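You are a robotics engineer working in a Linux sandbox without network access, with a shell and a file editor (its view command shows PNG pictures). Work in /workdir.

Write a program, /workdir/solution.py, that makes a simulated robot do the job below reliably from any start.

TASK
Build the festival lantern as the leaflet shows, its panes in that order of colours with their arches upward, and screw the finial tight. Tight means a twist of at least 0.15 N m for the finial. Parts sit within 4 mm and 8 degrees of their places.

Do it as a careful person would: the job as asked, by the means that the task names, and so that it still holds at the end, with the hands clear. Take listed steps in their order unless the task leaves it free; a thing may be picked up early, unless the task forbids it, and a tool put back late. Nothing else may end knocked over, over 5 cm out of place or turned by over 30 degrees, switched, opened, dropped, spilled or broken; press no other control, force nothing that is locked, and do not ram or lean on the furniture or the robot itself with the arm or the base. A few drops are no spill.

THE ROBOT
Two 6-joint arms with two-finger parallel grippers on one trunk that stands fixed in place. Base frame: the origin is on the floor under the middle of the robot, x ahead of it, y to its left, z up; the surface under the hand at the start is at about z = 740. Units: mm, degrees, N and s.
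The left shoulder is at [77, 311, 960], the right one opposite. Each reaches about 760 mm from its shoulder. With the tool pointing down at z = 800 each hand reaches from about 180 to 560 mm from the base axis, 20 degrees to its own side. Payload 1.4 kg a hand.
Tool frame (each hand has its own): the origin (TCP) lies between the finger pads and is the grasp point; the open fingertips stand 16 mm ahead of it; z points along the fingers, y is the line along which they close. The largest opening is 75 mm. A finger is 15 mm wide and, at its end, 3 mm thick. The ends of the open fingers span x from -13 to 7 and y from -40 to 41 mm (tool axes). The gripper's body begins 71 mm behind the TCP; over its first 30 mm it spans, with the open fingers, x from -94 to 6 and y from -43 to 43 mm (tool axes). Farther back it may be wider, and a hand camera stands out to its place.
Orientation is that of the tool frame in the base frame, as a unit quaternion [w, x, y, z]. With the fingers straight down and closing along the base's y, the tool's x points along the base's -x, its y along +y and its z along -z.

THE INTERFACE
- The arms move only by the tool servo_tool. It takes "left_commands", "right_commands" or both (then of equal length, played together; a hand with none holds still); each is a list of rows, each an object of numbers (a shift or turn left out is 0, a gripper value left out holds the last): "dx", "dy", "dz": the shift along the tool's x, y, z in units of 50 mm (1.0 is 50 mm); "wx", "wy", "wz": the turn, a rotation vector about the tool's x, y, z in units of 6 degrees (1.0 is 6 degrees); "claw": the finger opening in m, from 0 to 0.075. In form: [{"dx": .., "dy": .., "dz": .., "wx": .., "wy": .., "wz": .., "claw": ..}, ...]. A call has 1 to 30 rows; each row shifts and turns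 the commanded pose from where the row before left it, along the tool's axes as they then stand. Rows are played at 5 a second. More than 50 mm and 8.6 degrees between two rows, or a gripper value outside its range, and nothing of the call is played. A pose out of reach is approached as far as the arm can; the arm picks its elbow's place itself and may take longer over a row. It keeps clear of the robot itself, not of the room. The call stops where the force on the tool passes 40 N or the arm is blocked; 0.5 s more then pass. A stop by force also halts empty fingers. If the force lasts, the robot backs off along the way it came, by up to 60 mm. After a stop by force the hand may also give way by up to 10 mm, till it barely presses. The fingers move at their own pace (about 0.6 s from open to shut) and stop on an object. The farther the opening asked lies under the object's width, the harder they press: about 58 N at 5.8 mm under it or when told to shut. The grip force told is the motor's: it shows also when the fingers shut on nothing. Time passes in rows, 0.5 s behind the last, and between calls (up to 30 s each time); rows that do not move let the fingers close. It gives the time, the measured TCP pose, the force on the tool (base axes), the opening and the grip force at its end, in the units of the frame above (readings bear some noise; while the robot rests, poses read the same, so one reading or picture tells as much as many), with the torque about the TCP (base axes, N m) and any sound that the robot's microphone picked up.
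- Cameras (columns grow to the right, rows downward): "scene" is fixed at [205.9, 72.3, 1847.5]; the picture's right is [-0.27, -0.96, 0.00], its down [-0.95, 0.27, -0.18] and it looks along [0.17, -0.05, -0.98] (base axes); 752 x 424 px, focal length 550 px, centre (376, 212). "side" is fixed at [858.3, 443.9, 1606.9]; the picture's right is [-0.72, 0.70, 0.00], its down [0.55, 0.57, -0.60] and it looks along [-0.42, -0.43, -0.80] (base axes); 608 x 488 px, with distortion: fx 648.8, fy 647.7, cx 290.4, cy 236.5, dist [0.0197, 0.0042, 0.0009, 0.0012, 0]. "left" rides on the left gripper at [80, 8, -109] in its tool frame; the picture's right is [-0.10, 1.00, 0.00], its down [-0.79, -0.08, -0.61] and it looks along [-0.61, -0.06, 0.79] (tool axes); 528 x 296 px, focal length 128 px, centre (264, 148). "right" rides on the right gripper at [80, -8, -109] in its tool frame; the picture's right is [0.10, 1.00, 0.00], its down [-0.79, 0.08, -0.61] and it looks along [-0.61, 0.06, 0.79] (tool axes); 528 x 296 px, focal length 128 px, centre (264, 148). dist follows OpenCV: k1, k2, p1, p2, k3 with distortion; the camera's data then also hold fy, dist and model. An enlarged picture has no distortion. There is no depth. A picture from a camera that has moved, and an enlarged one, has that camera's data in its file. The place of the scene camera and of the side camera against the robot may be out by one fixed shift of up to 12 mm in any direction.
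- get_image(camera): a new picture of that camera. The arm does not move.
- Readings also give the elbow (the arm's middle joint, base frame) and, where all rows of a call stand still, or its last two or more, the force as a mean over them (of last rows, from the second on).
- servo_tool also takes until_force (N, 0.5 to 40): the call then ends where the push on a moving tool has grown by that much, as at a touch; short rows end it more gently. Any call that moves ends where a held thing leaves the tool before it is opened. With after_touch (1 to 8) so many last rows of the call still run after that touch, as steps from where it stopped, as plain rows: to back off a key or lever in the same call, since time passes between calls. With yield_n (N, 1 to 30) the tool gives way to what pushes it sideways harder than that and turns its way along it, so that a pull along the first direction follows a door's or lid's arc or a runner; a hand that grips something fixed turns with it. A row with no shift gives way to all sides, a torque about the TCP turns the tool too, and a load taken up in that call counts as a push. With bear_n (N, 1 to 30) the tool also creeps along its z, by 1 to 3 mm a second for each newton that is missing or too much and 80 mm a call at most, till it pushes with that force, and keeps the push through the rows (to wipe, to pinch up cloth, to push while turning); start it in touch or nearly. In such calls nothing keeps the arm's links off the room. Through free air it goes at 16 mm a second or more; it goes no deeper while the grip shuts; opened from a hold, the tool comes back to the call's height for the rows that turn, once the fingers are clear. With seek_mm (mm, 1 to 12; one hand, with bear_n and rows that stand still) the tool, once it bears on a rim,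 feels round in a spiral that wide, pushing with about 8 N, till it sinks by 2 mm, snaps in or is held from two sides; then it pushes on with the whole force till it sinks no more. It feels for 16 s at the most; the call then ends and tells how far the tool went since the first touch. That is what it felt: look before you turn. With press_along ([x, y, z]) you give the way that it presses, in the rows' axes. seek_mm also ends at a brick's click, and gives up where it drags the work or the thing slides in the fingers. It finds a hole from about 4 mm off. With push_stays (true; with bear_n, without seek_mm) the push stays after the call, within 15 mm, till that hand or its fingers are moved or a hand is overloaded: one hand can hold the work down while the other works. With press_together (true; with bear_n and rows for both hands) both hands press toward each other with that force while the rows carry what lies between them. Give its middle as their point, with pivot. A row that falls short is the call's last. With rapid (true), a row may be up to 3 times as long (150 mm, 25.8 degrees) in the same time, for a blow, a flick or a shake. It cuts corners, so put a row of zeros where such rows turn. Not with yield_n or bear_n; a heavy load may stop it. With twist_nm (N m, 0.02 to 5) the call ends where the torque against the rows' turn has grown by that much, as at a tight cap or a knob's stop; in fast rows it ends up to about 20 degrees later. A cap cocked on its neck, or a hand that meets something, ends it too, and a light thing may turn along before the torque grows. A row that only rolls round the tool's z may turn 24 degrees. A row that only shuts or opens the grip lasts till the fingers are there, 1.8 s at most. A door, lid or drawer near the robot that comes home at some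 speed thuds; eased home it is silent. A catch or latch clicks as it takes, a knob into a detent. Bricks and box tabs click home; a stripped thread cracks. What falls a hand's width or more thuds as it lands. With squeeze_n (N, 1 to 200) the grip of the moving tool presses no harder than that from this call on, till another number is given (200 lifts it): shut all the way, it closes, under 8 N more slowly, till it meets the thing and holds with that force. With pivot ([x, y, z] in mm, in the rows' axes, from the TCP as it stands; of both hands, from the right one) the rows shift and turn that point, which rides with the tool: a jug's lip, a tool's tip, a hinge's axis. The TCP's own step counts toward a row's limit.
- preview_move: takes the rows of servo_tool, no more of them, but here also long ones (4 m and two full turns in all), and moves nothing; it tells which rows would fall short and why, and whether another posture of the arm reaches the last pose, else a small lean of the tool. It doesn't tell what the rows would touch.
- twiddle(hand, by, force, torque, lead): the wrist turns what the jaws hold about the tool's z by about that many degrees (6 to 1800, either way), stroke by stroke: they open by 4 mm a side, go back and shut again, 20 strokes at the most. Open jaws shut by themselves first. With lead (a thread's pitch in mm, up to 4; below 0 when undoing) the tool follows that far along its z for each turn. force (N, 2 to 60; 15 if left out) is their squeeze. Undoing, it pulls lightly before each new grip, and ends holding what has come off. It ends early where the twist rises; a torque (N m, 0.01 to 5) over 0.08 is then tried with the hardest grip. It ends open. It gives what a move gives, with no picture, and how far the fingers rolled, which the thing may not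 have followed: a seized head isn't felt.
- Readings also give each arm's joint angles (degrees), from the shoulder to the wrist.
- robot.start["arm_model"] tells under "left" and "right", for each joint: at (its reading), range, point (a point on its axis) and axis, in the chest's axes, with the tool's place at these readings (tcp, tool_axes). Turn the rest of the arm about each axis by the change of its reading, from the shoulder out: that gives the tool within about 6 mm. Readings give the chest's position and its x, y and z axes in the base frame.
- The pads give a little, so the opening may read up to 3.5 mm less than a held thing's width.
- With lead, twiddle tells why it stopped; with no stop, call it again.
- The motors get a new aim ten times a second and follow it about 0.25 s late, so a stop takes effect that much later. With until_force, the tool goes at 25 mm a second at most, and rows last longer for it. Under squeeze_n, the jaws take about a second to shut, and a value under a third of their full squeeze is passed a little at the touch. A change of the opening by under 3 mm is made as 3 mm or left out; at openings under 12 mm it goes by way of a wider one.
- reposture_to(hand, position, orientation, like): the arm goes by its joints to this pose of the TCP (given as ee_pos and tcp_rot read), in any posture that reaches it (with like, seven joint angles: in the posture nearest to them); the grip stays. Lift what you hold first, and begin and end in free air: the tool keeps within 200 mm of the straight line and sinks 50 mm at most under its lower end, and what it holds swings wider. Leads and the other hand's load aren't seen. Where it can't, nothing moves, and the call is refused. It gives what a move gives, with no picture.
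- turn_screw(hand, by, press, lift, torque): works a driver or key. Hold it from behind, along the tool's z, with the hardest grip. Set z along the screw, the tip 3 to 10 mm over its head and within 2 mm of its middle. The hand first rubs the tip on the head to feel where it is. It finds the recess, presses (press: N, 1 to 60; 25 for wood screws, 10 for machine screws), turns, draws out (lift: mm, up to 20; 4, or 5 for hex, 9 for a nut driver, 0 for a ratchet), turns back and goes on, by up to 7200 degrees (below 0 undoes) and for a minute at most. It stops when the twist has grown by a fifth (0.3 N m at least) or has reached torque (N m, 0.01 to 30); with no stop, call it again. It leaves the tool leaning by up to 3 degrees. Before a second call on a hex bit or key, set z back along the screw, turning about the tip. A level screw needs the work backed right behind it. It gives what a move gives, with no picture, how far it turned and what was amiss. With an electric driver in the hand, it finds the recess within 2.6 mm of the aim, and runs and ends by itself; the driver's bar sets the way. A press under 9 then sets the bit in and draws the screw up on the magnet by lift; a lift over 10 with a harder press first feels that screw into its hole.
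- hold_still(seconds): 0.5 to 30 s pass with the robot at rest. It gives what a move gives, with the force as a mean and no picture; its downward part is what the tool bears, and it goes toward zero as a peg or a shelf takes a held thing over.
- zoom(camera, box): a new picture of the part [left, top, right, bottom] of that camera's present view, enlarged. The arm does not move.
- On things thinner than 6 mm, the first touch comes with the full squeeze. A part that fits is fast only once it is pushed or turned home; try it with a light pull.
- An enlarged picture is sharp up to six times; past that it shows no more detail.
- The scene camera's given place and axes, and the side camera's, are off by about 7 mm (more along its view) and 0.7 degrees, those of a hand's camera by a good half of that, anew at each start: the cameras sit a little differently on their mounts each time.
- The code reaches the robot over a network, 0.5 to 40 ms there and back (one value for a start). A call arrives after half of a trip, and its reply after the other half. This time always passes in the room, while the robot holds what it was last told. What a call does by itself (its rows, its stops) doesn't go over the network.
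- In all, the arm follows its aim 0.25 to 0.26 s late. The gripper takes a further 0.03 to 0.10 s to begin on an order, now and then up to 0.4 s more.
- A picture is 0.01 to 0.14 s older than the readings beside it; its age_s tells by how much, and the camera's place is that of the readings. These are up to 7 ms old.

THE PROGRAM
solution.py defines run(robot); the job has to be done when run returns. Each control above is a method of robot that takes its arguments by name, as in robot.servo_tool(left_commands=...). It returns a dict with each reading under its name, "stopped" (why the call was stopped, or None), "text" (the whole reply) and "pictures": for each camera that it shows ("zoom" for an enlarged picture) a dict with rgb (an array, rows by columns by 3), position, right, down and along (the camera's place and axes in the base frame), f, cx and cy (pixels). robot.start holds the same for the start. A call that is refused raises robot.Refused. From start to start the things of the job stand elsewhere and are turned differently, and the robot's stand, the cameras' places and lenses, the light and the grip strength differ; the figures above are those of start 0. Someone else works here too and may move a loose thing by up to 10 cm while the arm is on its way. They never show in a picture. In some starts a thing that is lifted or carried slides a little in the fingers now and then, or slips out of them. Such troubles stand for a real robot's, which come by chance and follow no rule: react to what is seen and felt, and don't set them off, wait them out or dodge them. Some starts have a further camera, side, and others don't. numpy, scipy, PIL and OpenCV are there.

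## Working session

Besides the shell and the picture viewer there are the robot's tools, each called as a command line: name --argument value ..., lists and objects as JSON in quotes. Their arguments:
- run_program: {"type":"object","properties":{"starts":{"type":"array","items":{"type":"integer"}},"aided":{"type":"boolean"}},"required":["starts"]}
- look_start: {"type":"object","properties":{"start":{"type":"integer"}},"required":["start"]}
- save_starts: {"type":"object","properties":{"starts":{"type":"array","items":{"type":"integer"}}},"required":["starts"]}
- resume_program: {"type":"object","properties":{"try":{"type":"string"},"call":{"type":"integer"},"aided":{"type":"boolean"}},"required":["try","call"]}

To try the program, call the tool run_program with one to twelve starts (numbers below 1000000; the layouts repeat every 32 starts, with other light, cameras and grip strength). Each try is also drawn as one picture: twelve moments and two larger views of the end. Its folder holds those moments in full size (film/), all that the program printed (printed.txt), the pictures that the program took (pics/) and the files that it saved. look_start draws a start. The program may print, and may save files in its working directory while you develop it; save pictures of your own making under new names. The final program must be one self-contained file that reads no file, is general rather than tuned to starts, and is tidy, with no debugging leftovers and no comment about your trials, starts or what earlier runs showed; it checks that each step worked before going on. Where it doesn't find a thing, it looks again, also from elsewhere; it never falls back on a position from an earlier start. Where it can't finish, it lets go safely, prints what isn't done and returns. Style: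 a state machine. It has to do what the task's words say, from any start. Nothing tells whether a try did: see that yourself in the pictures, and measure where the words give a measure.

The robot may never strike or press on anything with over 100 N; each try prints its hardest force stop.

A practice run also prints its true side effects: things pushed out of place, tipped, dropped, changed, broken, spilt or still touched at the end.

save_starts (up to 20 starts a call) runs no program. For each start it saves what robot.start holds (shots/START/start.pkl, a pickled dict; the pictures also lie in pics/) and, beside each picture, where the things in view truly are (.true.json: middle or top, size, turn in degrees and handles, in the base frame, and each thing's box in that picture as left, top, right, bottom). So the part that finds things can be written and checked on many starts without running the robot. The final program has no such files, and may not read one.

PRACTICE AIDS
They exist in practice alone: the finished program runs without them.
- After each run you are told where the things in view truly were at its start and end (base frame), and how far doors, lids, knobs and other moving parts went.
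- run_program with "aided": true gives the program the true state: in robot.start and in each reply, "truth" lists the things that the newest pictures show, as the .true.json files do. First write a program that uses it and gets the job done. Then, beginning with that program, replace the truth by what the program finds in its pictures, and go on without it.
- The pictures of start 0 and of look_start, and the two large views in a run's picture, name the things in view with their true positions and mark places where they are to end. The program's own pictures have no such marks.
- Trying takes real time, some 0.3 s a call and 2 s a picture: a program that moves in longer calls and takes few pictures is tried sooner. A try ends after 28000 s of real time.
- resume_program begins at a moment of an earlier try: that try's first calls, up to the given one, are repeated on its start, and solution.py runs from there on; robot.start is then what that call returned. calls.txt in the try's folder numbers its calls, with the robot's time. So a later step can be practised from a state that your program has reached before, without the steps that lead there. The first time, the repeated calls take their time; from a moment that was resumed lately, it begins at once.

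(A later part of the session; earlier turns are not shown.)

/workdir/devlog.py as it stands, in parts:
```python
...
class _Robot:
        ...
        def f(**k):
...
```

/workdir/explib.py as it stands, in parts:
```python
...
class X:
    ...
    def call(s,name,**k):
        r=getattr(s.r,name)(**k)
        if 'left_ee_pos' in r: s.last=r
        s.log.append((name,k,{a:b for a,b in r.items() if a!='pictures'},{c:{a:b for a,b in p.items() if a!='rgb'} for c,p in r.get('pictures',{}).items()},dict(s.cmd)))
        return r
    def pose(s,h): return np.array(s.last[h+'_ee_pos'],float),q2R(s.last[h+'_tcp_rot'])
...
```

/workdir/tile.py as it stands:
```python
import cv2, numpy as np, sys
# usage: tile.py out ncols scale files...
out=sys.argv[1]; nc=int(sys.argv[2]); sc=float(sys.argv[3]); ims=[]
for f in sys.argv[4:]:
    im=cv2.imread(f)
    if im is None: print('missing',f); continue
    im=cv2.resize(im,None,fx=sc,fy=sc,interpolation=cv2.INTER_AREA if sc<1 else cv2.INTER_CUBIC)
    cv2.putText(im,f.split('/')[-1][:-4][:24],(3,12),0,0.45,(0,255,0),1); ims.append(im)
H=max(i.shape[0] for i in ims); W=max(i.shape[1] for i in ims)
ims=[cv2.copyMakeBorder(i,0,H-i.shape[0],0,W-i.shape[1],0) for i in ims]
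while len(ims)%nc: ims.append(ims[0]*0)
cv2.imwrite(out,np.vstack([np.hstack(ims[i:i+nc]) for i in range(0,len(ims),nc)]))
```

View /workdir/runs/007_start0/film.png

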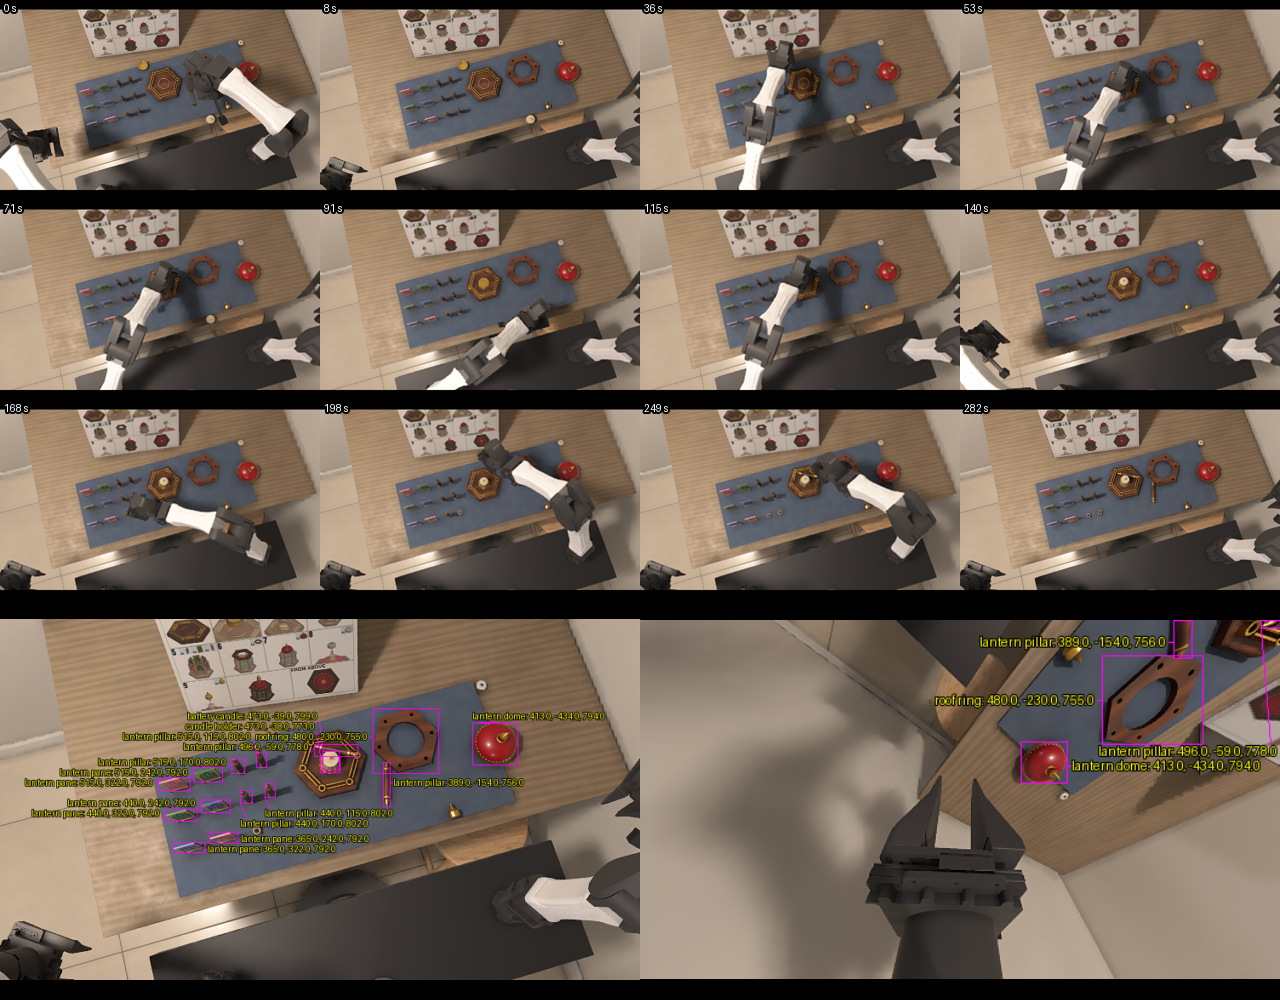

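```bash
cd /workdir && grep -n "STATE" runs/007_start0/log.txt | tail -22; awk 'NR>=200 && NR<=300' runs/007_start0/log.txt | cut -c1-190 | grep -v "play r n2 " 
```

```text
40:[  42   45.8] STATE fit holder
87:[  88   79.8] STATE check holder
90:[  90   79.8] STATE choose holder
91:[  90   79.8] STATE plan candle
93:[  90   79.8] STATE fetch candle
115:[ 111   99.2] STATE carry candle
119:[ 114  103.4] STATE fit candle
154:[ 148  129.1] STATE check candle
157:[ 150  129.1] STATE choose candle
158:[ 150  129.1] STATE plan pillar
160:[ 150  129.1] STATE fetch pillar
189:[ 184  173.4] STATE carry pillar
193:[ 187  177.9] STATE fit pillar
239:[ 232  210.7] STATE check pillar
242:[ 234  210.7] STATE choose pillar
243:[ 234  210.7] STATE plan pillar
245:[ 234  210.7] STATE fetch pillar
270:[ 258  235.9] STATE carry pillar
274:[ 261  241.0] STATE fit pillar
319:[ 305  274.2] STATE check pillar
322:[ 307  274.2] STATE choose pillar
323:[ 307  274.2] STATE finish 
[ 194  183.4]       pillar [ 56.5  -32.18  31.31] ax[ 0.   -0.17] | est-true [-0.5  -0.33  0.31] tilt 1 moved [-0.25 -0.1   0.06  0.03  0.2   0.  ] sup 92/0.85
[ 197  184.7]  obs40 r tcp [ 54.72 -33.45 110.65] d [-0.32  0.68 -0.23 -0.06 -0.08 -0.11] sup 849/0.88 0.4s
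[ 197  184.7]       pillar [ 56.77 -31.96  31.47] ax[-0.08 -0.29] | est-true [-1.3  -0.23 -0.53] tilt 1 moved [-0.07 -0.04  0.06  0.06  0.02 -0.  ] sup 93/0.85
[ 204  189.7]  obs41 r tcp [ 54.14 -34.7  108.73] d [ 0.63  0.32  0.33  0.01  0.07 -0.04] sup 849/0.88 0.4s
[ 204  189.7]       pillar [ 55.8  -33.83  29.6 ] ax[0.14 0.14] | est-true [-1.07 -0.7  -0.4 ] tilt 1 moved [-0.09 -0.06  0.07  0.    0.02 -0.  ] sup 86/0.83
[ 211  194.7]  obs42 r tcp [ 56.15 -33.93 111.09] d [-0.39 -1.21 -0.43  0.07 -0.08  0.08] sup 830/0.88 0.4s
[ 211  194.7]       pillar [ 58.04 -33.18  32.  ] ax[-0.06  0.15] | est-true [-1.02 -0.04  0.  ] tilt 1 moved [-0.05 -0.04  0.04  0.05  0.04 -0.  ] sup 89/0.82
[ 218  199.6]  obs43 r tcp [ 55.03 -33.45 108.07] d [ 0.4   1.54  0.36 -0.14  0.09 -0.1 ] sup 872/0.88 0.4s
[ 218  199.6]       pillar [ 56.69 -32.37  29.07] ax[ 0.03 -0.08] | est-true [-1.28 -0.45  0.07] tilt 1 moved [-0.02 -0.03  0.09  0.01 -0.04 -0.  ] sup 85/0.81
[ 219  200.9]    play r n1 claw None  tcp [ 54.84 -33.37 106.88] err [-0.2   0.08  0.88] 0.10 F [-1.3 -0.9  0.2] M [-0.01 -0.01  0.02] gap 14.0
[ 220  201.7]    play r n1 claw None  tcp [ 55.13 -34.26 106.39] err [ 0.08 -0.84  2.39] 0.19 F [ 1.2  0.4 -0.2] M [-0.01  0.02 -0.02] gap 14.0
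[ 221  202.4]    play r n1 claw None  tcp [ 54.45 -34.58 104.51] err [-0.61 -1.16  2.48] 0.27 F [0.1 0.2 0.1] M [0.   0.04 0.  ] gap 14.0
[ 222  203.1]    play r n1 claw None  tcp [ 54.46 -33.61 102.59] err [-0.6  -0.18  2.58] 0.16 F [-0.2 -0.1 -0.3] M [0.01 0.   0.04] gap 14.0
[ 223  203.8]    play r n1 claw None  tcp [ 54.59 -33.15  99.29] err [-0.45  0.3   1.29] 0.25 F [ 0.7  0.  -0.7] M [-0.01 -0.02 -0.03] gap 14.0
[ 224  204.5]    play r n1 claw None  tcp [ 54.7  -33.86  97.41] err [-0.34 -0.42  1.39] 0.24 F [ 1.5 -0.2 -0.3] M [-0.05 -0.01  0.01] gap 14.0
[ 225  205.2]    play r n1 claw None  tcp [ 55.11 -33.58  95.51] err [ 0.07 -0.14  1.5 ] 0.24 F [-0.8  0.2  0.6] M [0.01 0.04 0.02] gap 14.0
[ 226  205.9]    play r n1 claw None  tcp [ 55.32 -33.69  94.29] err [ 0.27 -0.26  2.31] 0.01 F [-1.5 -0.1  6.2] M [-0.07  0.16 -0.01] gap 14.0
[ 227  206.7]    play r n1 claw None  tcp [ 55.22 -33.1   93.97] err [0.14 0.32 4.01] 0.20 F [-4.1 -1.7  4.9] M [-0.03  0.13  0.01] gap 14.0
[ 228  207.4]    play r n1 claw None  tcp [ 54.92 -32.29  95.36] err [-0.33  0.8   1.39] 0.00 F [-0.1 -0.5 -0.6] M [-0.02 -0.04 -0.02] gap 14.0
[ 230  207.4]  obs44 r tcp [ 55.92 -33.72  95.42] d [-0.17 -1.74  0.05  0.13 -0.06  0.07] sup 890/0.87 0.5s
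[ 230  207.4]       pillar [ 56.84 -33.01  16.18] ax[0.85 0.41] | est-true [-0.37 -0.63  0.18] tilt 1 moved [-0.6  -0.97 -0.25 -1.03  0.57 -0.  ] sup 92/0.76
[ 231  209.2]    play r n3 claw 30.4  tcp [ 55.33 -34.22  94.63] err [-0.91  0.3   0.58] 0.34 F [0.6 0.1 0.1] M [ 0.02 -0.01  0.05] gap 30.0
[ 232  210.7]    play r n5 claw None  tcp [ 47.29 -38.98 124.99] err [1.43 0.73 0.43] 0.29 F [ 1.3 -0.1  0.9] M [0.   0.   0.02] gap 30.0
[ 232  210.7] STATE check pillar
[ 234  210.7]  obs45 r tcp [ 47.45 -39.27 125.03] d [-0.02 -0.33 -0.03  0.05  0.06  0.08] sup 426/0.43 0.4s
[ 234  210.7]       pillar [ 57.37 -33.67  15.86] ax[0.18 1.1 ] | est-true [30.53  1.35 39.85] tilt 82 moved [ 0.78 -0.31 -0.32 -0.26 -0.92 -0.  ] sup 7/0.06
[ 234  210.7] STATE choose pillar
[ 234  210.7] STATE plan pillar
[ 234  210.7]    take r at [-100.  200.    0.] tilt40 w14.4 c0.9 q[57. 46. 83. 12. 87. -2.] | put r at [ -0. -66.  16.] tilt40 w14.4 c0.5 q[ 26.  24. 116.   1.  87.  -2.]
[ 234  210.7] STATE fetch pillar
[ 235  217.6]    play r n18 claw 30.4  tcp [-106.64  186.59  152.32] err [ 0.44 -1.17  3.27] 0.41 F [-1.8 -0.4 -0.1] M [ 0.02 -0.01  0.01] gap 30.0
[ 237  217.6]  obs46 r tcp [-108.18  187.44  152.25] d [ 0.08  1.75  0.04 -0.3   0.08 -0.26] sup 823/0.89 0.4s
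[ 237  217.6]       pillar [-99.97 200.02  -0.12] ax[-0.14 -0.19] | est-true [-0.1  -0.16 -0.12] tilt 0 moved [ 0.03  0.02 -0.12  0.19 -0.14  0.  ] sup 82/0.96
[ 238  220.2]    play r n8 claw None  tcp [-108.37  188.18  109.21] err [-1.07  0.78  0.26] 0.47 F [-0.2  0.2 -0.1] M [-0.04 -0.03  0.03] gap 30.0
[ 240  220.2]  obs47 r tcp [-107.59  187.47  109.5 ] d [-0.01 -1.03 -0.37  0.1   0.08  0.16] sup 924/0.89 0.4s
[ 240  220.2]       pillar [-100.1   200.1     0.04] ax[-0.11 -0.35] | est-true [-0.2  -0.23  0.04] tilt 0 moved [-0.13  0.08  0.15  0.16  0.04 -0.  ] sup 108/0.91
[ 241  222.3]    play r n6 claw None  tcp [-102.1   193.91   77.45] err [-0.2  -2.88 -1.68] 0.65 F [-0.8 -0.4  0.3] M [ 0.01  0.02 -0.05] gap 30.0
[ 247  226.0]  obs48 r tcp [-100.98  195.92   78.03] d [ 0.34 -1.31 -0.    0.2   0.03  0.07] sup 848/0.88 0.5s
[ 247  226.0]       pillar [-100.06  200.24   -0.02] ax[-0.2  -0.45] | est-true [-0.24 -0.18 -0.03] tilt 0 moved [ 0.04  0.14 -0.06  0.1  -0.09 -0.  ] sup 112/0.83
[ 253  233.5]    play r n6 claw 0 {'squeeze_n': 30.0} tcp [-101.8   197.45   80.66] err [ 0.2  -0.5  -0.29] 0.00 F [0.1 0.  0.7] M [-0.01  0.03  0.02] gap 14.0
[ 255  233.5]  obs49 r tcp [-101.91  197.73   80.62] d [-0.11  0.24  0.16 -0.03  0.01 -0.01] sup 834/0.87 0.5s
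[ 255  233.5]       pillar [-100.5   200.32    0.12] ax[-0.24 -0.41] | est-true [-0.73 -0.06  0.12] tilt 0 moved [-0.3  -0.19  0.19 -0.03 -0.06  0.  ] sup 83/0.79
[ 256  235.9]    play r n7 claw None  tcp [-102.06  196.66  109.95] err [-0.12 -1.03 -2.62] 0.19 F [ 0.7  0.4 -0.4] M [-0.03 -0.01 -0.01] gap 14.0
[ 258  235.9]  obs50 r tcp [-102.37  196.63  109.41] d [ 0.48  0.26  0.29 -0.03  0.08 -0.03] sup 821/0.88 0.4s
[ 258  235.9]       pillar [-101.03  199.12   28.98] ax[-0.26 -0.56] | est-true [-0.28 -0.4  -0.02] tilt 0 moved [ 0.1   0.23  0.07  0.38 -0.14  0.  ] sup 103/0.80
[ 258  235.9] STATE carry pillar
[ 259  241.0]    play r n19 claw None  tcp [ -3.2  -66.35 128.76] err [-1.52  0.63  0.33] 0.22 F [1.7 1.7 0.1] M [-0.02  0.   -0.02] gap 14.0
[ 261  241.0]  obs51 r tcp [ -2.97 -65.37 130.33] d [-1.52  0.74 -0.77 -0.19 -0.25  0.04] sup 539/0.48 0.5s
[ 261  241.0]       pillar [ -1.39 -63.94  49.83] ax[ 0.15 -0.21] | est-true [-0.25 -0.14  0.83] tilt 1 moved [ 0.    0.03 -0.04 -0.11  0.01  0.  ] sup 71/0.71
[ 261  241.0] STATE fit pillar
[ 262  243.0]    play r n5 claw None  tcp [  0.13 -64.35 114.03] err [1.89 2.77 2.69] 0.80 F [-2.4 -1.1  5.3] M [-0.06  0.16  0.  ] gap 14.0
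[ 268  246.6]  obs52 r tcp [ -1.46 -65.61 112.  ] d [-0.67  2.29  0.54 -0.34  0.02  0.05] sup 386/0.33 0.4s
[ 268  246.6]       pillar [ -1.71 -65.57  30.66] ax[1.29 0.81] | est-true [ 0.48  1.17 -0.35] tilt 4 moved [-0.95 -1.68 -0.84 -1.13  0.51  0.  ] sup 61/0.67
[ 269  248.2]    play r n3 claw None  tcp [ -0.45 -69.27 111.12] err [ 1.13 -2.12 -1.09] 0.67 F [ 0.   0.1 -1.2] M [0.   0.02 0.  ] gap 14.0
[ 275  251.8]  obs53 r tcp [ -0.88 -66.76 112.26] d [-0.15 -0.17  0.36  0.18  0.05 -0.14] sup 398/0.34 0.4s
[ 275  251.8]       pillar [  0.43 -66.09  30.98] ax[0.21 0.31] | est-true [ 0.63  2.2  -1.02] tilt 3 moved [-0.06 -0.48  0.04 -0.31  0.09  0.  ] sup 67/0.66
[ 282  256.8]  obs54 r tcp [ -3.19 -68.1  110.54] d [ 0.09 -0.09  0.5   0.14  0.04  0.03] sup 405/0.36 0.4s
[ 282  256.8]       pillar [ -2.09 -67.29  29.45] ax[0.4  0.22] | est-true [ 0.28  1.92 -0.55] tilt 2 moved [-0.12 -0.31  0.18 -0.25  0.1  -0.  ] sup 69/0.73
```

```bash
cd /workdir && python3 tile.py v/a.png 1 1.4 runs/007_start0/o044.jpg runs/007_start0/o045.jpg runs/007_start0/o016.jpg; grep -n "^23[0-4]\|^ *23[0-4]" runs/007_start0/calls.txt | cut -c1-300
```

```text
230:230 207.4 s zoom
231:231 209.2 s servo_tool
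232:232 210.7 s servo_tool
233:233 210.7 s get_image
234:234 210.8 s zoom
```

View /workdir/v/a.png

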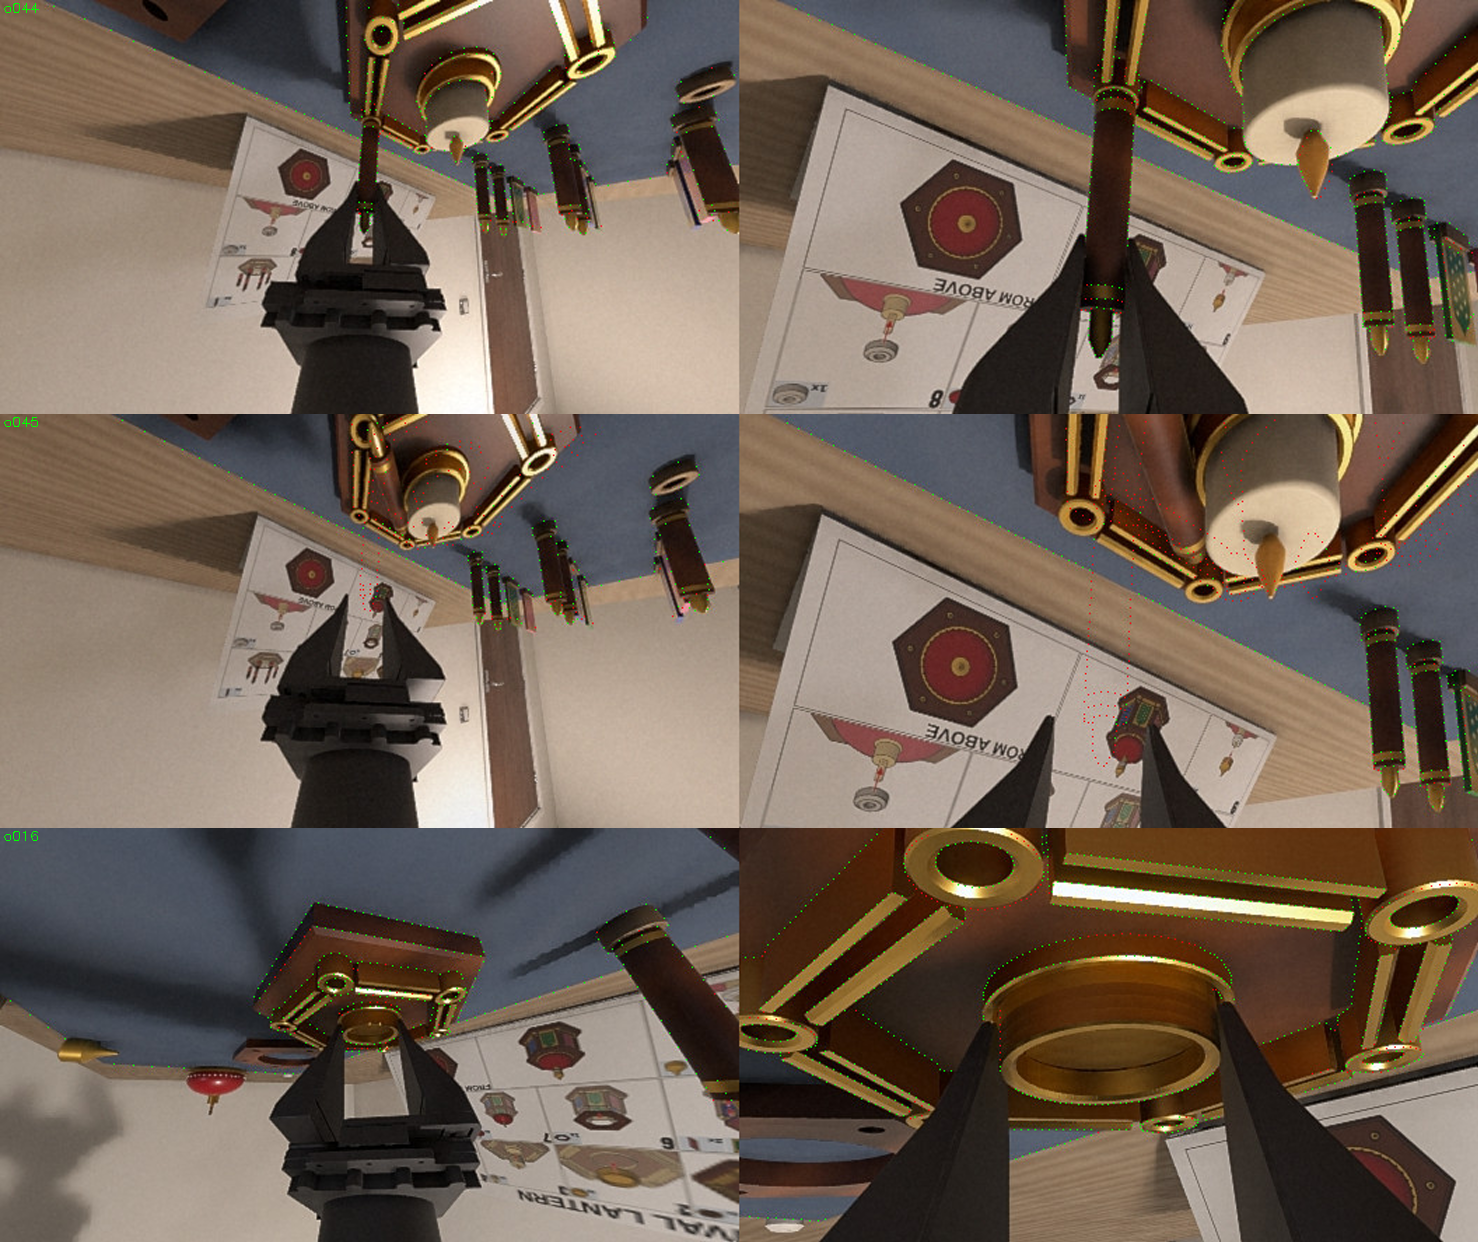

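```bash
cd /workdir && cat explib.py > solution.py && cat >> solution.py <<'EOF'
def run(robot):
    x=X(robot); h='right'; print(list(robot.start.keys())[:40])
    def z(): x.call('zoom',camera='side',box=[215,190,340,290.3])
    def s(rows,**k):
        r=x.call('servo_tool',right_commands=rows,**k); print(r['time_s'],r['right_ee_pos'],r['right_ft_force'],r['right_finger_gap'],[l for l in r['text'].split('\n') if not l.startswith(('left','right','chest','time'))]); z()
    z()
    s([{'dx':0}]*3)
    s([{'claw':0.0304}]+[{'dx':0}]*2)
    s([{'dx':0}]*3)
    for i in range(5): s([{'dz':-0.1,'dx':-0.035}])
EOF
```

```text
(no output)
```

resume_program --try "007_start0" --call 230

```text
start 0: the program ran to its end; ended at 215 s after 17 calls; force stops 0; side effects: none; picture: runs/008_start0/film.png
truly, at the start (base frame, mm): lantern pillar middle [365.0, 115.0, 802.0], turned -90.0 degrees; lantern pane middle [365.0, 242.0, 792.0], turned -90.0 degrees; lantern pillar middle [440.0, 115.0, 802.0], turned -90.0 degrees; lantern pane middle [440.0, 322.0, 792.0], turned -90.0 degrees; lantern pillar middle [515.0, 115.0, 802.0], turned -90.0 degrees; lantern pane middle [440.0, 242.0, 792.0], turned -90.0 degrees; lantern pillar middle [365.0, 170.0, 802.0], turned -90.0 degrees; lantern pane middle [515.0, 322.0, 792.0], turned -90.0 degrees; lantern pillar middle [440.0, 170.0, 802.0], turned -90.0 degrees; lantern pane middle [515.0, 242.0, 792.0], turned -90.0 degrees; lantern pillar middle [515.0, 170.0, 802.0], turned -90.0 degrees; lantern pane middle [365.0, 322.0, 792.0], turned -90.0 degrees; candle holder middle [579.0, 41.0, 757.0], turned 87.0 degrees; battery candle middle [244.0, -191.0, 766.0], turned -164.0 degrees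; roof ring middle [480.0, -230.0, 755.0], turned -90.0 degrees; lantern dome middle [413.0, -434.0, 794.0], turned 62.0 degrees
truly, at the end (base frame, mm): lantern pillar middle [599.0, -46.0, 754.0], turned -65.0 degrees; lantern pane middle [365.0, 242.0, 792.0], turned -90.0 degrees; lantern pillar middle [440.0, 115.0, 802.0], turned -90.0 degrees; lantern pane middle [440.0, 322.0, 792.0], turned -90.0 degrees; lantern pillar middle [515.0, 115.0, 802.0], turned -90.0 degrees; lantern pane middle [440.0, 242.0, 792.0], turned -90.0 degrees; lantern pillar middle [365.0, 170.0, 802.0], turned -90.0 degrees; lantern pane middle [515.0, 322.0, 792.0], turned -90.0 degrees; lantern pillar middle [440.0, 170.0, 802.0], turned -90.0 degrees; lantern pane middle [515.0, 242.0, 792.0], turned -90.0 degrees; lantern pillar middle [515.0, 170.0, 802.0], turned -90.0 degrees; lantern pane middle [365.0, 322.0, 792.0], turned -90.0 degrees; candle holder middle [465.0, -30.0, 773.0], turned 51.0 degrees; battery candle middle [465.0, -30.0, 799.0], turned -125.0 degrees; roof ring middle [480.0, -230.0, 755.0], turned -90.0 degrees; lantern dome middle [413.0, -434.0, 794.0], turned 62.0 degrees
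['stopped', 'text', 'time_s', 'left_ee_pos', 'left_tcp_rot', 'left_ft_force', 'left_torque', 'left_finger_gap', 'left_gripper_force', 'left_joint angles', 'left_elbow', 'right_ee_pos', 'right_tcp_rot', 'right_ft_force', 'right_torque', 'right_finger_gap', 'right_gripper_force', 'right_joint angles', 'right_elbow', 'chest position', 'chest axes', '2.31 times; it has an f, cx and cy of its own', 'pictures', 'arm_model']
208.5 [522.5, -59.2, 846.8] [-0.2, -0.4, -0.1] 14.0 []
209.8 [522.0, -59.9, 846.6] [0.3, 0.0, -0.6] 30.0 []
211.0 [522.0, -60.0, 846.3] [1.3, 0.9, 0.6] 30.0 []
211.7 [521.4, -60.0, 851.1] [0.3, 0.0, -0.1] 30.0 []
212.4 [520.2, -61.3, 855.2] [-0.3, -0.3, -0.7] 30.0 []
213.1 [518.7, -62.2, 860.9] [0.7, 1.0, -1.0] 30.0 []
213.9 [517.2, -63.5, 866.6] [0.6, 0.0, 0.0] 30.0 []
214.6 [516.2, -65.0, 869.6] [0.7, 1.2, -1.1] 30.0 []
```

```bash
cd /workdir && python3 tile.py v/a.png 3 0.8 $(ls runs/008_start0/pics/*zoom.png | tail -9)
```

```text
(no output)
```

View /workdir/v/a.png

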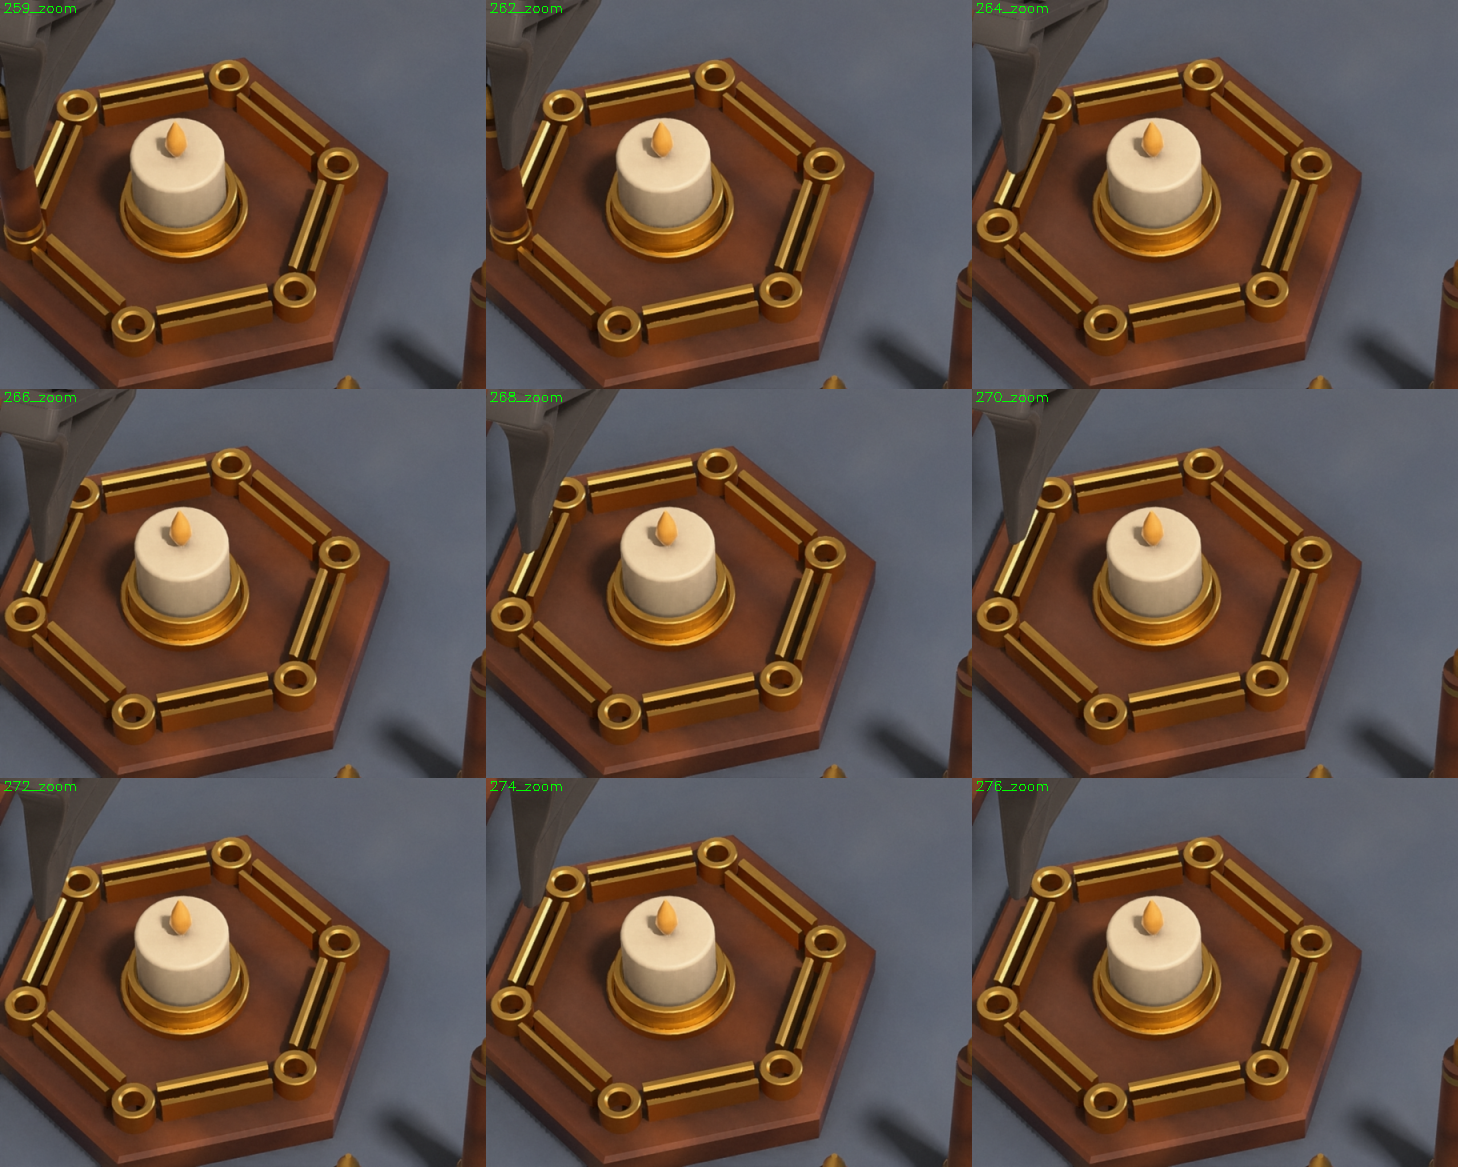

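```bash
cd /workdir && cat > crop.py <<'EOF'
import sys,cv2,numpy as np
# crop.py out scale ncols x0 y0 x1 y1 files...
out,s,nc=sys.argv[1],float(sys.argv[2]),int(sys.argv[3]); x0,y0,x1,y1=map(int,sys.argv[4:8])
ims=[cv2.putText(cv2.resize(cv2.imread(f)[y0:y1,x0:x1],None,fx=s,fy=s,interpolation=cv2.INTER_CUBIC),f.split('/')[-1][:8],(2,12),0,.45,(0,255,0)) for f in sys.argv[8:]]
while len(ims)%nc: ims.append(ims[0]*0)
cv2.imwrite(out,np.vstack([np.hstack(ims[i:i+nc]) for i in range(0,len(ims),nc)]))
EOF
python3 crop.py v/a.png 2.4 3 160 0 370 296 runs/007_start0/o0{37,38,39,40,43,44}.jpg; python3 crop.py v/a.png 2.4 3 688 0 898 296 runs/007_start0/o0{37,38,39,40,43,44}.jpg
```

```text
(no output)
```

View /workdir/v/a.png

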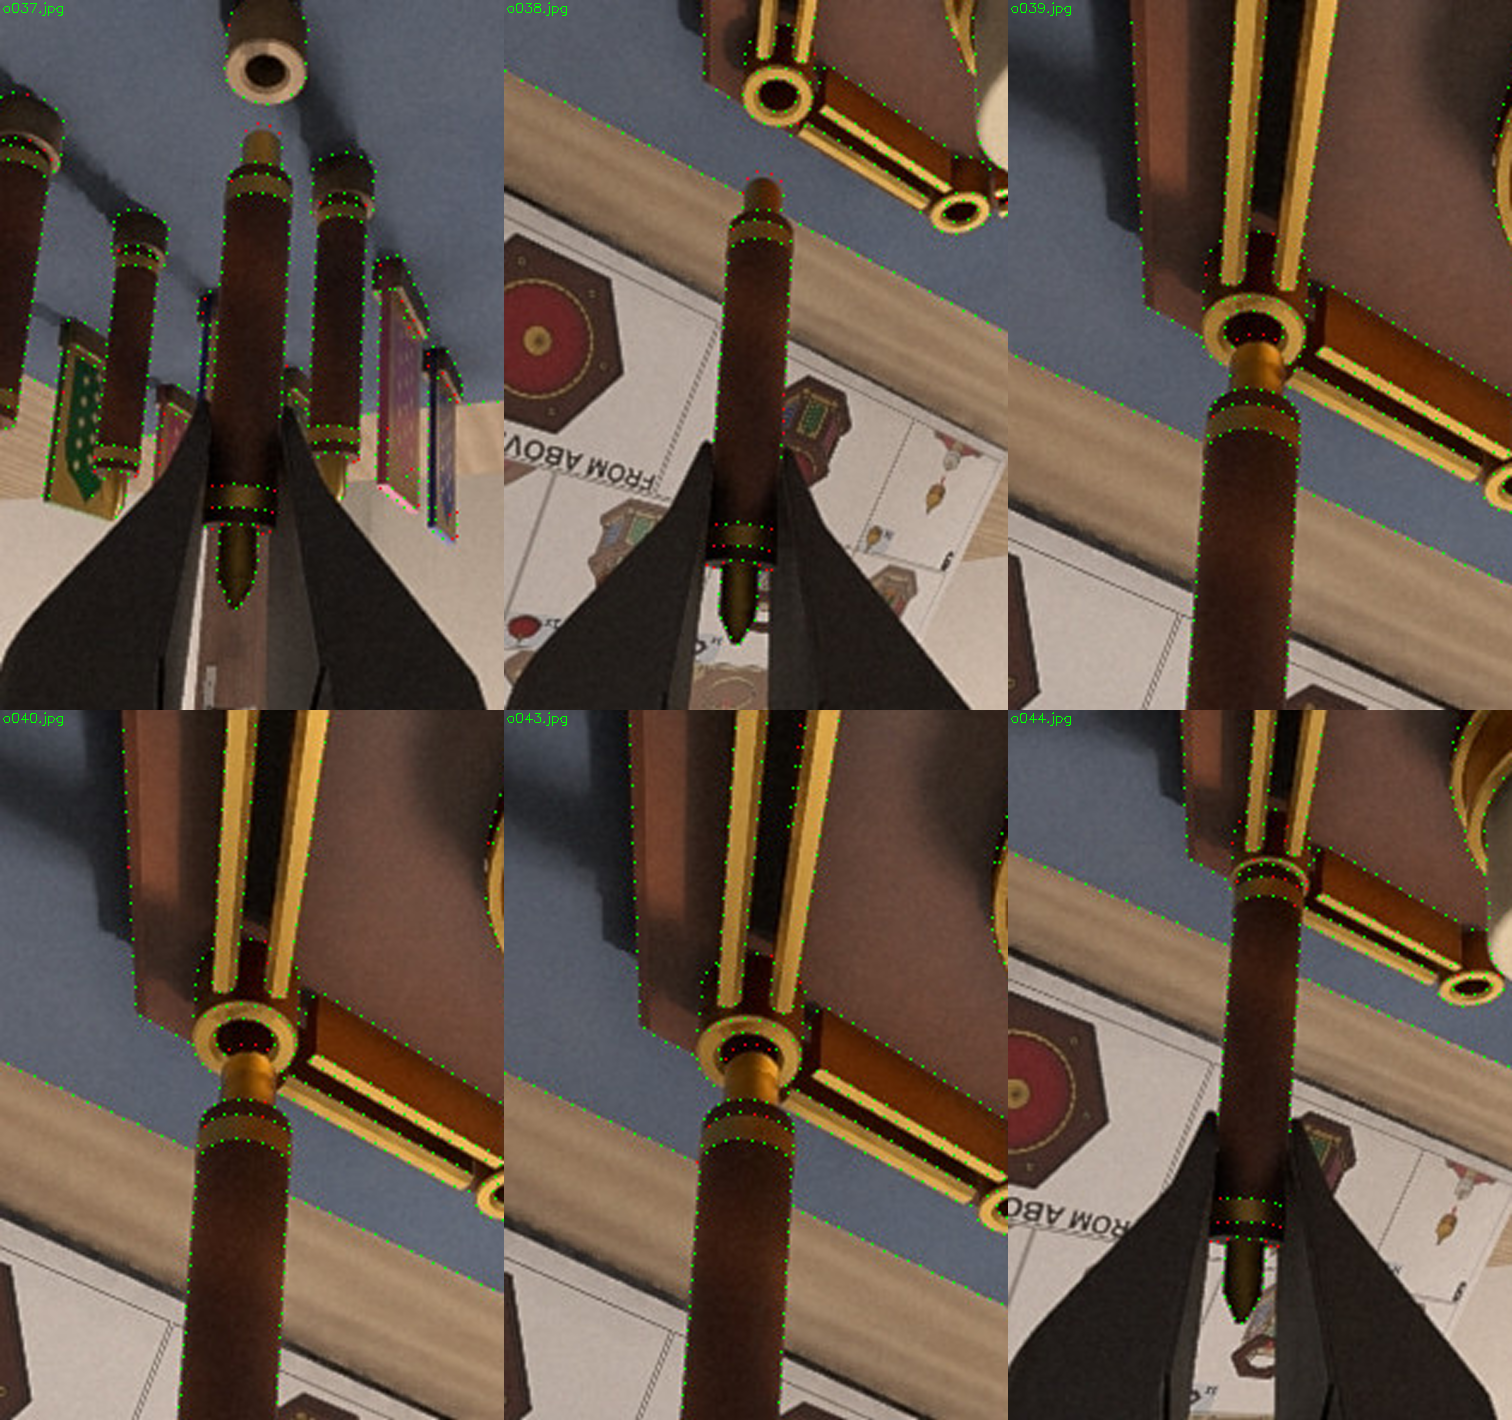

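```bash
cd /workdir && cat explib.py > solution.py && cat >> solution.py <<'EOF'
def run(robot):
    x=X(robot); h='right'
    def z(): x.call('zoom',camera='right',box=[174,30,354,131])
    def s(rows,**k):
        r=x.call('servo_tool',right_commands=rows,**k); print(r['time_s'],r['right_ee_pos'],r['right_ft_force'],r['right_finger_gap'],r['right_gripper_force'],[l for l in r['text'].split('\n') if not l.startswith(('left','right','chest','time'))]); z()
    z()
    s([{'claw':0.0}]*2,squeeze_n=8)
    s([{'claw':0.0}]*2,squeeze_n=2)
    s([{'claw':0.0172}])
    s([{'dx':0}]*3)
    s([{'claw':0.0205}])
    s([{'claw':0.024}])
    s([{'claw':0.030}])
    s([{'dx':0}]*3)
EOF
```

```text
(no output)
```

resume_program --try "007_start0" --call 230

```text
start 0: the program ran to its end; ended at 217 s after 17 calls; force stops 1, the hardest at 116 N; side effects: lantern candle on the floor; picture: runs/009_start0/film.png
truly, at the start (base frame, mm): lantern pillar middle [365.0, 115.0, 802.0], turned -90.0 degrees; lantern pane middle [365.0, 242.0, 792.0], turned -90.0 degrees; lantern pillar middle [440.0, 115.0, 802.0], turned -90.0 degrees; lantern pane middle [440.0, 322.0, 792.0], turned -90.0 degrees; lantern pillar middle [515.0, 115.0, 802.0], turned -90.0 degrees; lantern pane middle [440.0, 242.0, 792.0], turned -90.0 degrees; lantern pillar middle [365.0, 170.0, 802.0], turned -90.0 degrees; lantern pane middle [515.0, 322.0, 792.0], turned -90.0 degrees; lantern pillar middle [440.0, 170.0, 802.0], turned -90.0 degrees; lantern pane middle [515.0, 242.0, 792.0], turned -90.0 degrees; lantern pillar middle [515.0, 170.0, 802.0], turned -90.0 degrees; lantern pane middle [365.0, 322.0, 792.0], turned -90.0 degrees; candle holder middle [579.0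, 41.0, 757.0], turned 87.0 degrees; battery candle middle [244.0, -191.0, 766.0], turned -164.0 degrees; roof ring middle [480.0, -230.0, 755.0], turned -90.0 degrees; lantern dome middle [413.0, -434.0, 794.0], turned 62.0 degrees
truly, at the end (base frame, mm): lantern pillar middle [567.0, -76.0, 756.0], turned 103.0 degrees; lantern pane middle [365.0, 243.0, 792.0], turned -90.0 degrees; lantern pillar middle [440.0, 116.0, 802.0], turned -90.0 degrees; lantern pane middle [440.0, 323.0, 792.0], turned -90.0 degrees; lantern pillar middle [515.0, 115.0, 802.0], turned -90.0 degrees; lantern pane middle [440.0, 243.0, 792.0], turned -90.0 degrees; lantern pillar middle [365.0, 171.0, 802.0], turned -90.0 degrees; lantern pane middle [515.0, 323.0, 792.0], turned -90.0 degrees; lantern pillar middle [440.0, 171.0, 802.0], turned -90.0 degrees; lantern pane middle [515.0, 243.0, 792.0], turned -90.0 degrees; lantern pillar middle [515.0, 171.0, 802.0], turned -90.0 degrees; lantern pane middle [365.0, 323.0, 792.0], turned -90.0 degrees; candle holder middle [448.0, 30.0, 773.0], turned 93.0 degrees; battery candle middle [618.0, 2037.0, 19.0], turned -107.0 degrees; roof ring middle [480.0, -229.0, 755.0], turned -90.0 degrees; lantern dome middle [413.0, -433.0, 794.0], turned 62.0 degrees
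208.3 [522.5, -58.9, 847.2] [1.1, 0.5, 1.5] 14.3 8.5 []
209.2 [522.5, -59.3, 846.9] [0.2, 0.1, 1.4] 14.6 6.5 []
210.7 [516.8, -29.4, 862.3] [-0.6, 0.2, -1.1] 40.0 0.1 ['stops so far: 1, the hardest at 116 N', 'stopped in row 1 (right hand): the force on the tool passed its limit at 116 N (the readings are from after the stop); the commanded pose is now the measured one']
211.8 [516.5, -29.8, 862.0] [0.2, 0.2, 0.5] 40.0 0.1 ['heard: thud', 'stops so far: 1, the hardest at 116 N']
213.5 [515.1, -31.8, 859.7] [0.4, -0.8, -0.7] 21.0 0.1 ['stops so far: 1, the hardest at 116 N']
214.8 [515.0, -31.7, 859.7] [-0.5, -0.2, -0.2] 24.1 0.0 ['stops so far: 1, the hardest at 116 N']
215.7 [515.0, -32.2, 859.4] [-0.9, 0.8, 0.5] 30.2 0.0 ['stops so far: 1, the hardest at 116 N']
216.8 [515.0, -32.2, 859.5] [-0.2, 0.5, -0.1] 30.2 0.1 ['stops so far: 1, the hardest at 116 N']
```

```bash
cd /workdir && python3 tile.py v/a.png 3 0.9 $(ls runs/009_start0/pics/*zoom.png | tail -9)
```

```text
(no output)
```

View /workdir/v/a.png

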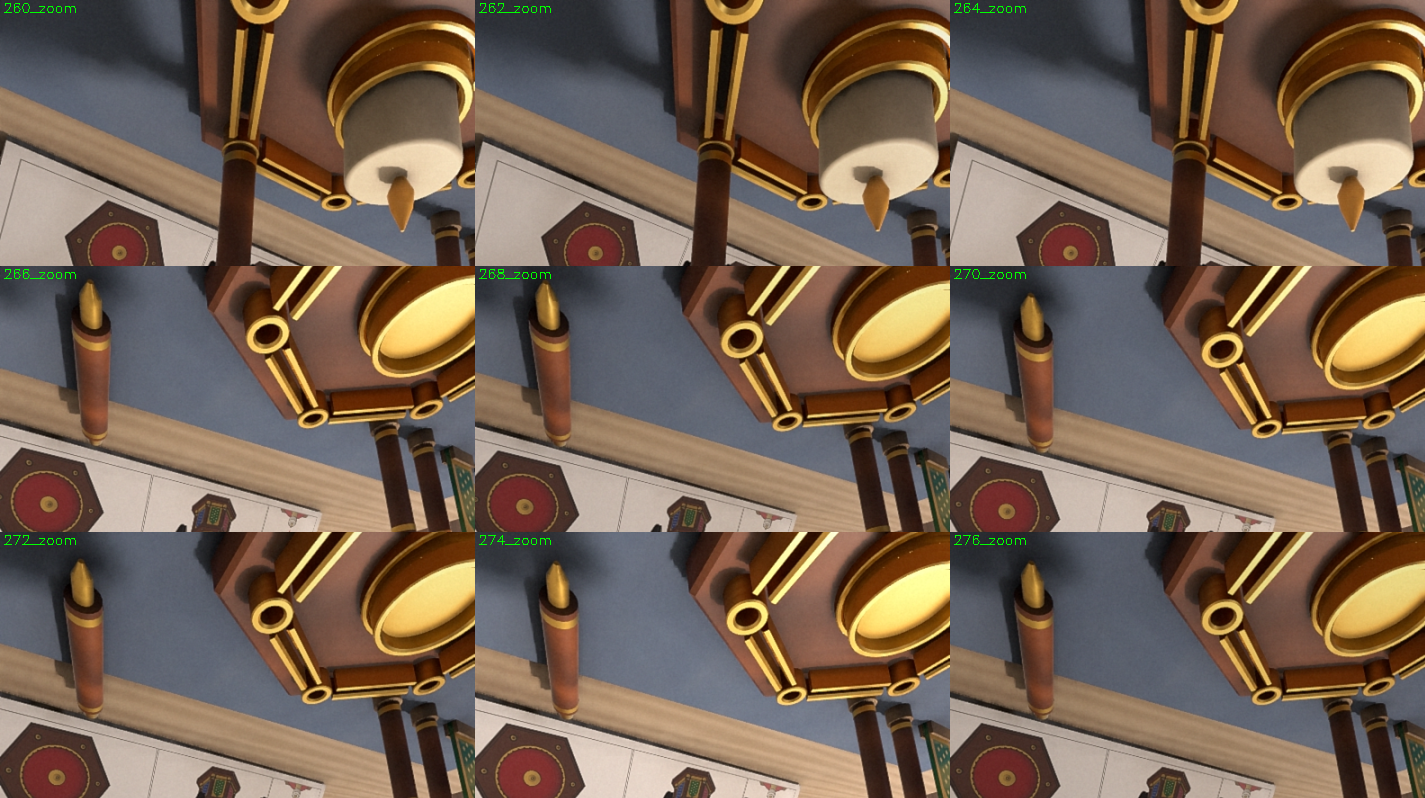

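```bash
cd /workdir && cat explib.py > solution.py && cat >> solution.py <<'EOF'
def run(robot):
    x=X(robot); h='right'
    def z(): x.call('zoom',camera='right',box=[214,40,314,96])
    def s(rows,**k):
        r=x.call('servo_tool',right_commands=rows,**k); print(r['time_s'],r['right_ee_pos'],r['right_ft_force'],r['right_finger_gap'],r['right_gripper_force'],[l for l in r['text'].split('\n') if not l.startswith(('left','right','chest','time'))]); z()
    z()
    R=x.pose(h)[1]; d=R.T@[0,0,-1.]; mv=lambda mm: dict(zip(('dx','dy','dz'),map(float,d*mm/50)))
    for i in range(5): s([mv(3)])
    s([mv(-14)]*1+[{'dx':0}]*2)
    s([{'claw':0.030}])
    s([{'dx':0}]*3)
EOF
```

```text
(no output)
```

resume_program --try "007_start0" --call 230

```text
start 0: the program ran to its end; ended at 214 s after 17 calls; force stops 0; side effects: none; picture: runs/010_start0/film.png
truly, at the start (base frame, mm): lantern pillar middle [365.0, 115.0, 802.0], turned -90.0 degrees; lantern pane middle [365.0, 242.0, 792.0], turned -90.0 degrees; lantern pillar middle [440.0, 115.0, 802.0], turned -90.0 degrees; lantern pane middle [440.0, 322.0, 792.0], turned -90.0 degrees; lantern pillar middle [515.0, 115.0, 802.0], turned -90.0 degrees; lantern pane middle [440.0, 242.0, 792.0], turned -90.0 degrees; lantern pillar middle [365.0, 170.0, 802.0], turned -90.0 degrees; lantern pane middle [515.0, 322.0, 792.0], turned -90.0 degrees; lantern pillar middle [440.0, 170.0, 802.0], turned -90.0 degrees; lantern pane middle [515.0, 242.0, 792.0], turned -90.0 degrees; lantern pillar middle [515.0, 170.0, 802.0], turned -90.0 degrees; lantern pane middle [365.0, 322.0, 792.0], turned -90.0 degrees; candle holder middle [579.0, 41.0, 757.0], turned 87.0 degrees; battery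 candle middle [244.0, -191.0, 766.0], turned -164.0 degrees; roof ring middle [480.0, -230.0, 755.0], turned -90.0 degrees; lantern dome middle [413.0, -434.0, 794.0], turned 62.0 degrees
truly, at the end (base frame, mm): lantern pillar middle [615.0, -48.0, 750.0], turned -70.0 degrees; lantern pane middle [365.0, 242.0, 792.0], turned -90.0 degrees; lantern pillar middle [440.0, 115.0, 802.0], turned -90.0 degrees; lantern pane middle [440.0, 322.0, 792.0], turned -90.0 degrees; lantern pillar middle [515.0, 115.0, 802.0], turned -90.0 degrees; lantern pane middle [440.0, 242.0, 792.0], turned -90.0 degrees; lantern pillar middle [365.0, 170.0, 802.0], turned -90.0 degrees; lantern pane middle [515.0, 322.0, 792.0], turned -90.0 degrees; lantern pillar middle [440.0, 170.0, 802.0], turned -90.0 degrees; lantern pane middle [515.0, 242.0, 792.0], turned -90.0 degrees; lantern pillar middle [515.0, 170.0, 802.0], turned -90.0 degrees; lantern pane middle [365.0, 322.0, 792.0], turned -90.0 degrees; candle holder middle [466.0, -25.0, 773.0], turned 46.0 degrees; battery candle middle [466.0, -25.0, 799.0], turned -126.0 degrees; roof ring middle [480.0, -230.0, 755.0], turned -90.0 degrees; lantern dome middle [413.0, -434.0, 794.0], turned 61.0 degrees
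208.1 [522.7, -58.6, 846.1] [-2.7, -1.1, 1.0] 14.0 28.1 []
208.8 [523.3, -59.6, 845.4] [-3.6, -2.0, 7.1] 14.0 27.9 []
209.6 [525.8, -58.0, 845.3] [-2.9, -1.6, 7.4] 14.0 28.2 []
210.3 [526.5, -57.2, 844.5] [-5.3, -3.2, 12.7] 14.0 28.7 []
211.0 [526.8, -57.3, 843.6] [-7.6, -4.6, 17.1] 14.0 27.8 []
212.1 [526.4, -57.8, 847.2] [0.0, 0.4, -1.9] 14.0 28.0 []
213.0 [526.4, -60.3, 847.3] [1.3, 1.1, -0.3] 30.0 0.1 ['heard: thud']
214.2 [524.5, -60.2, 846.2] [0.1, -0.1, 0.0] 30.0 0.1 []
```

```bash
cd /workdir && python3 tile.py v/a.png 3 0.9 $(ls runs/010_start0/pics/*zoom.png | tail -9)
```

```text
(no output)
```

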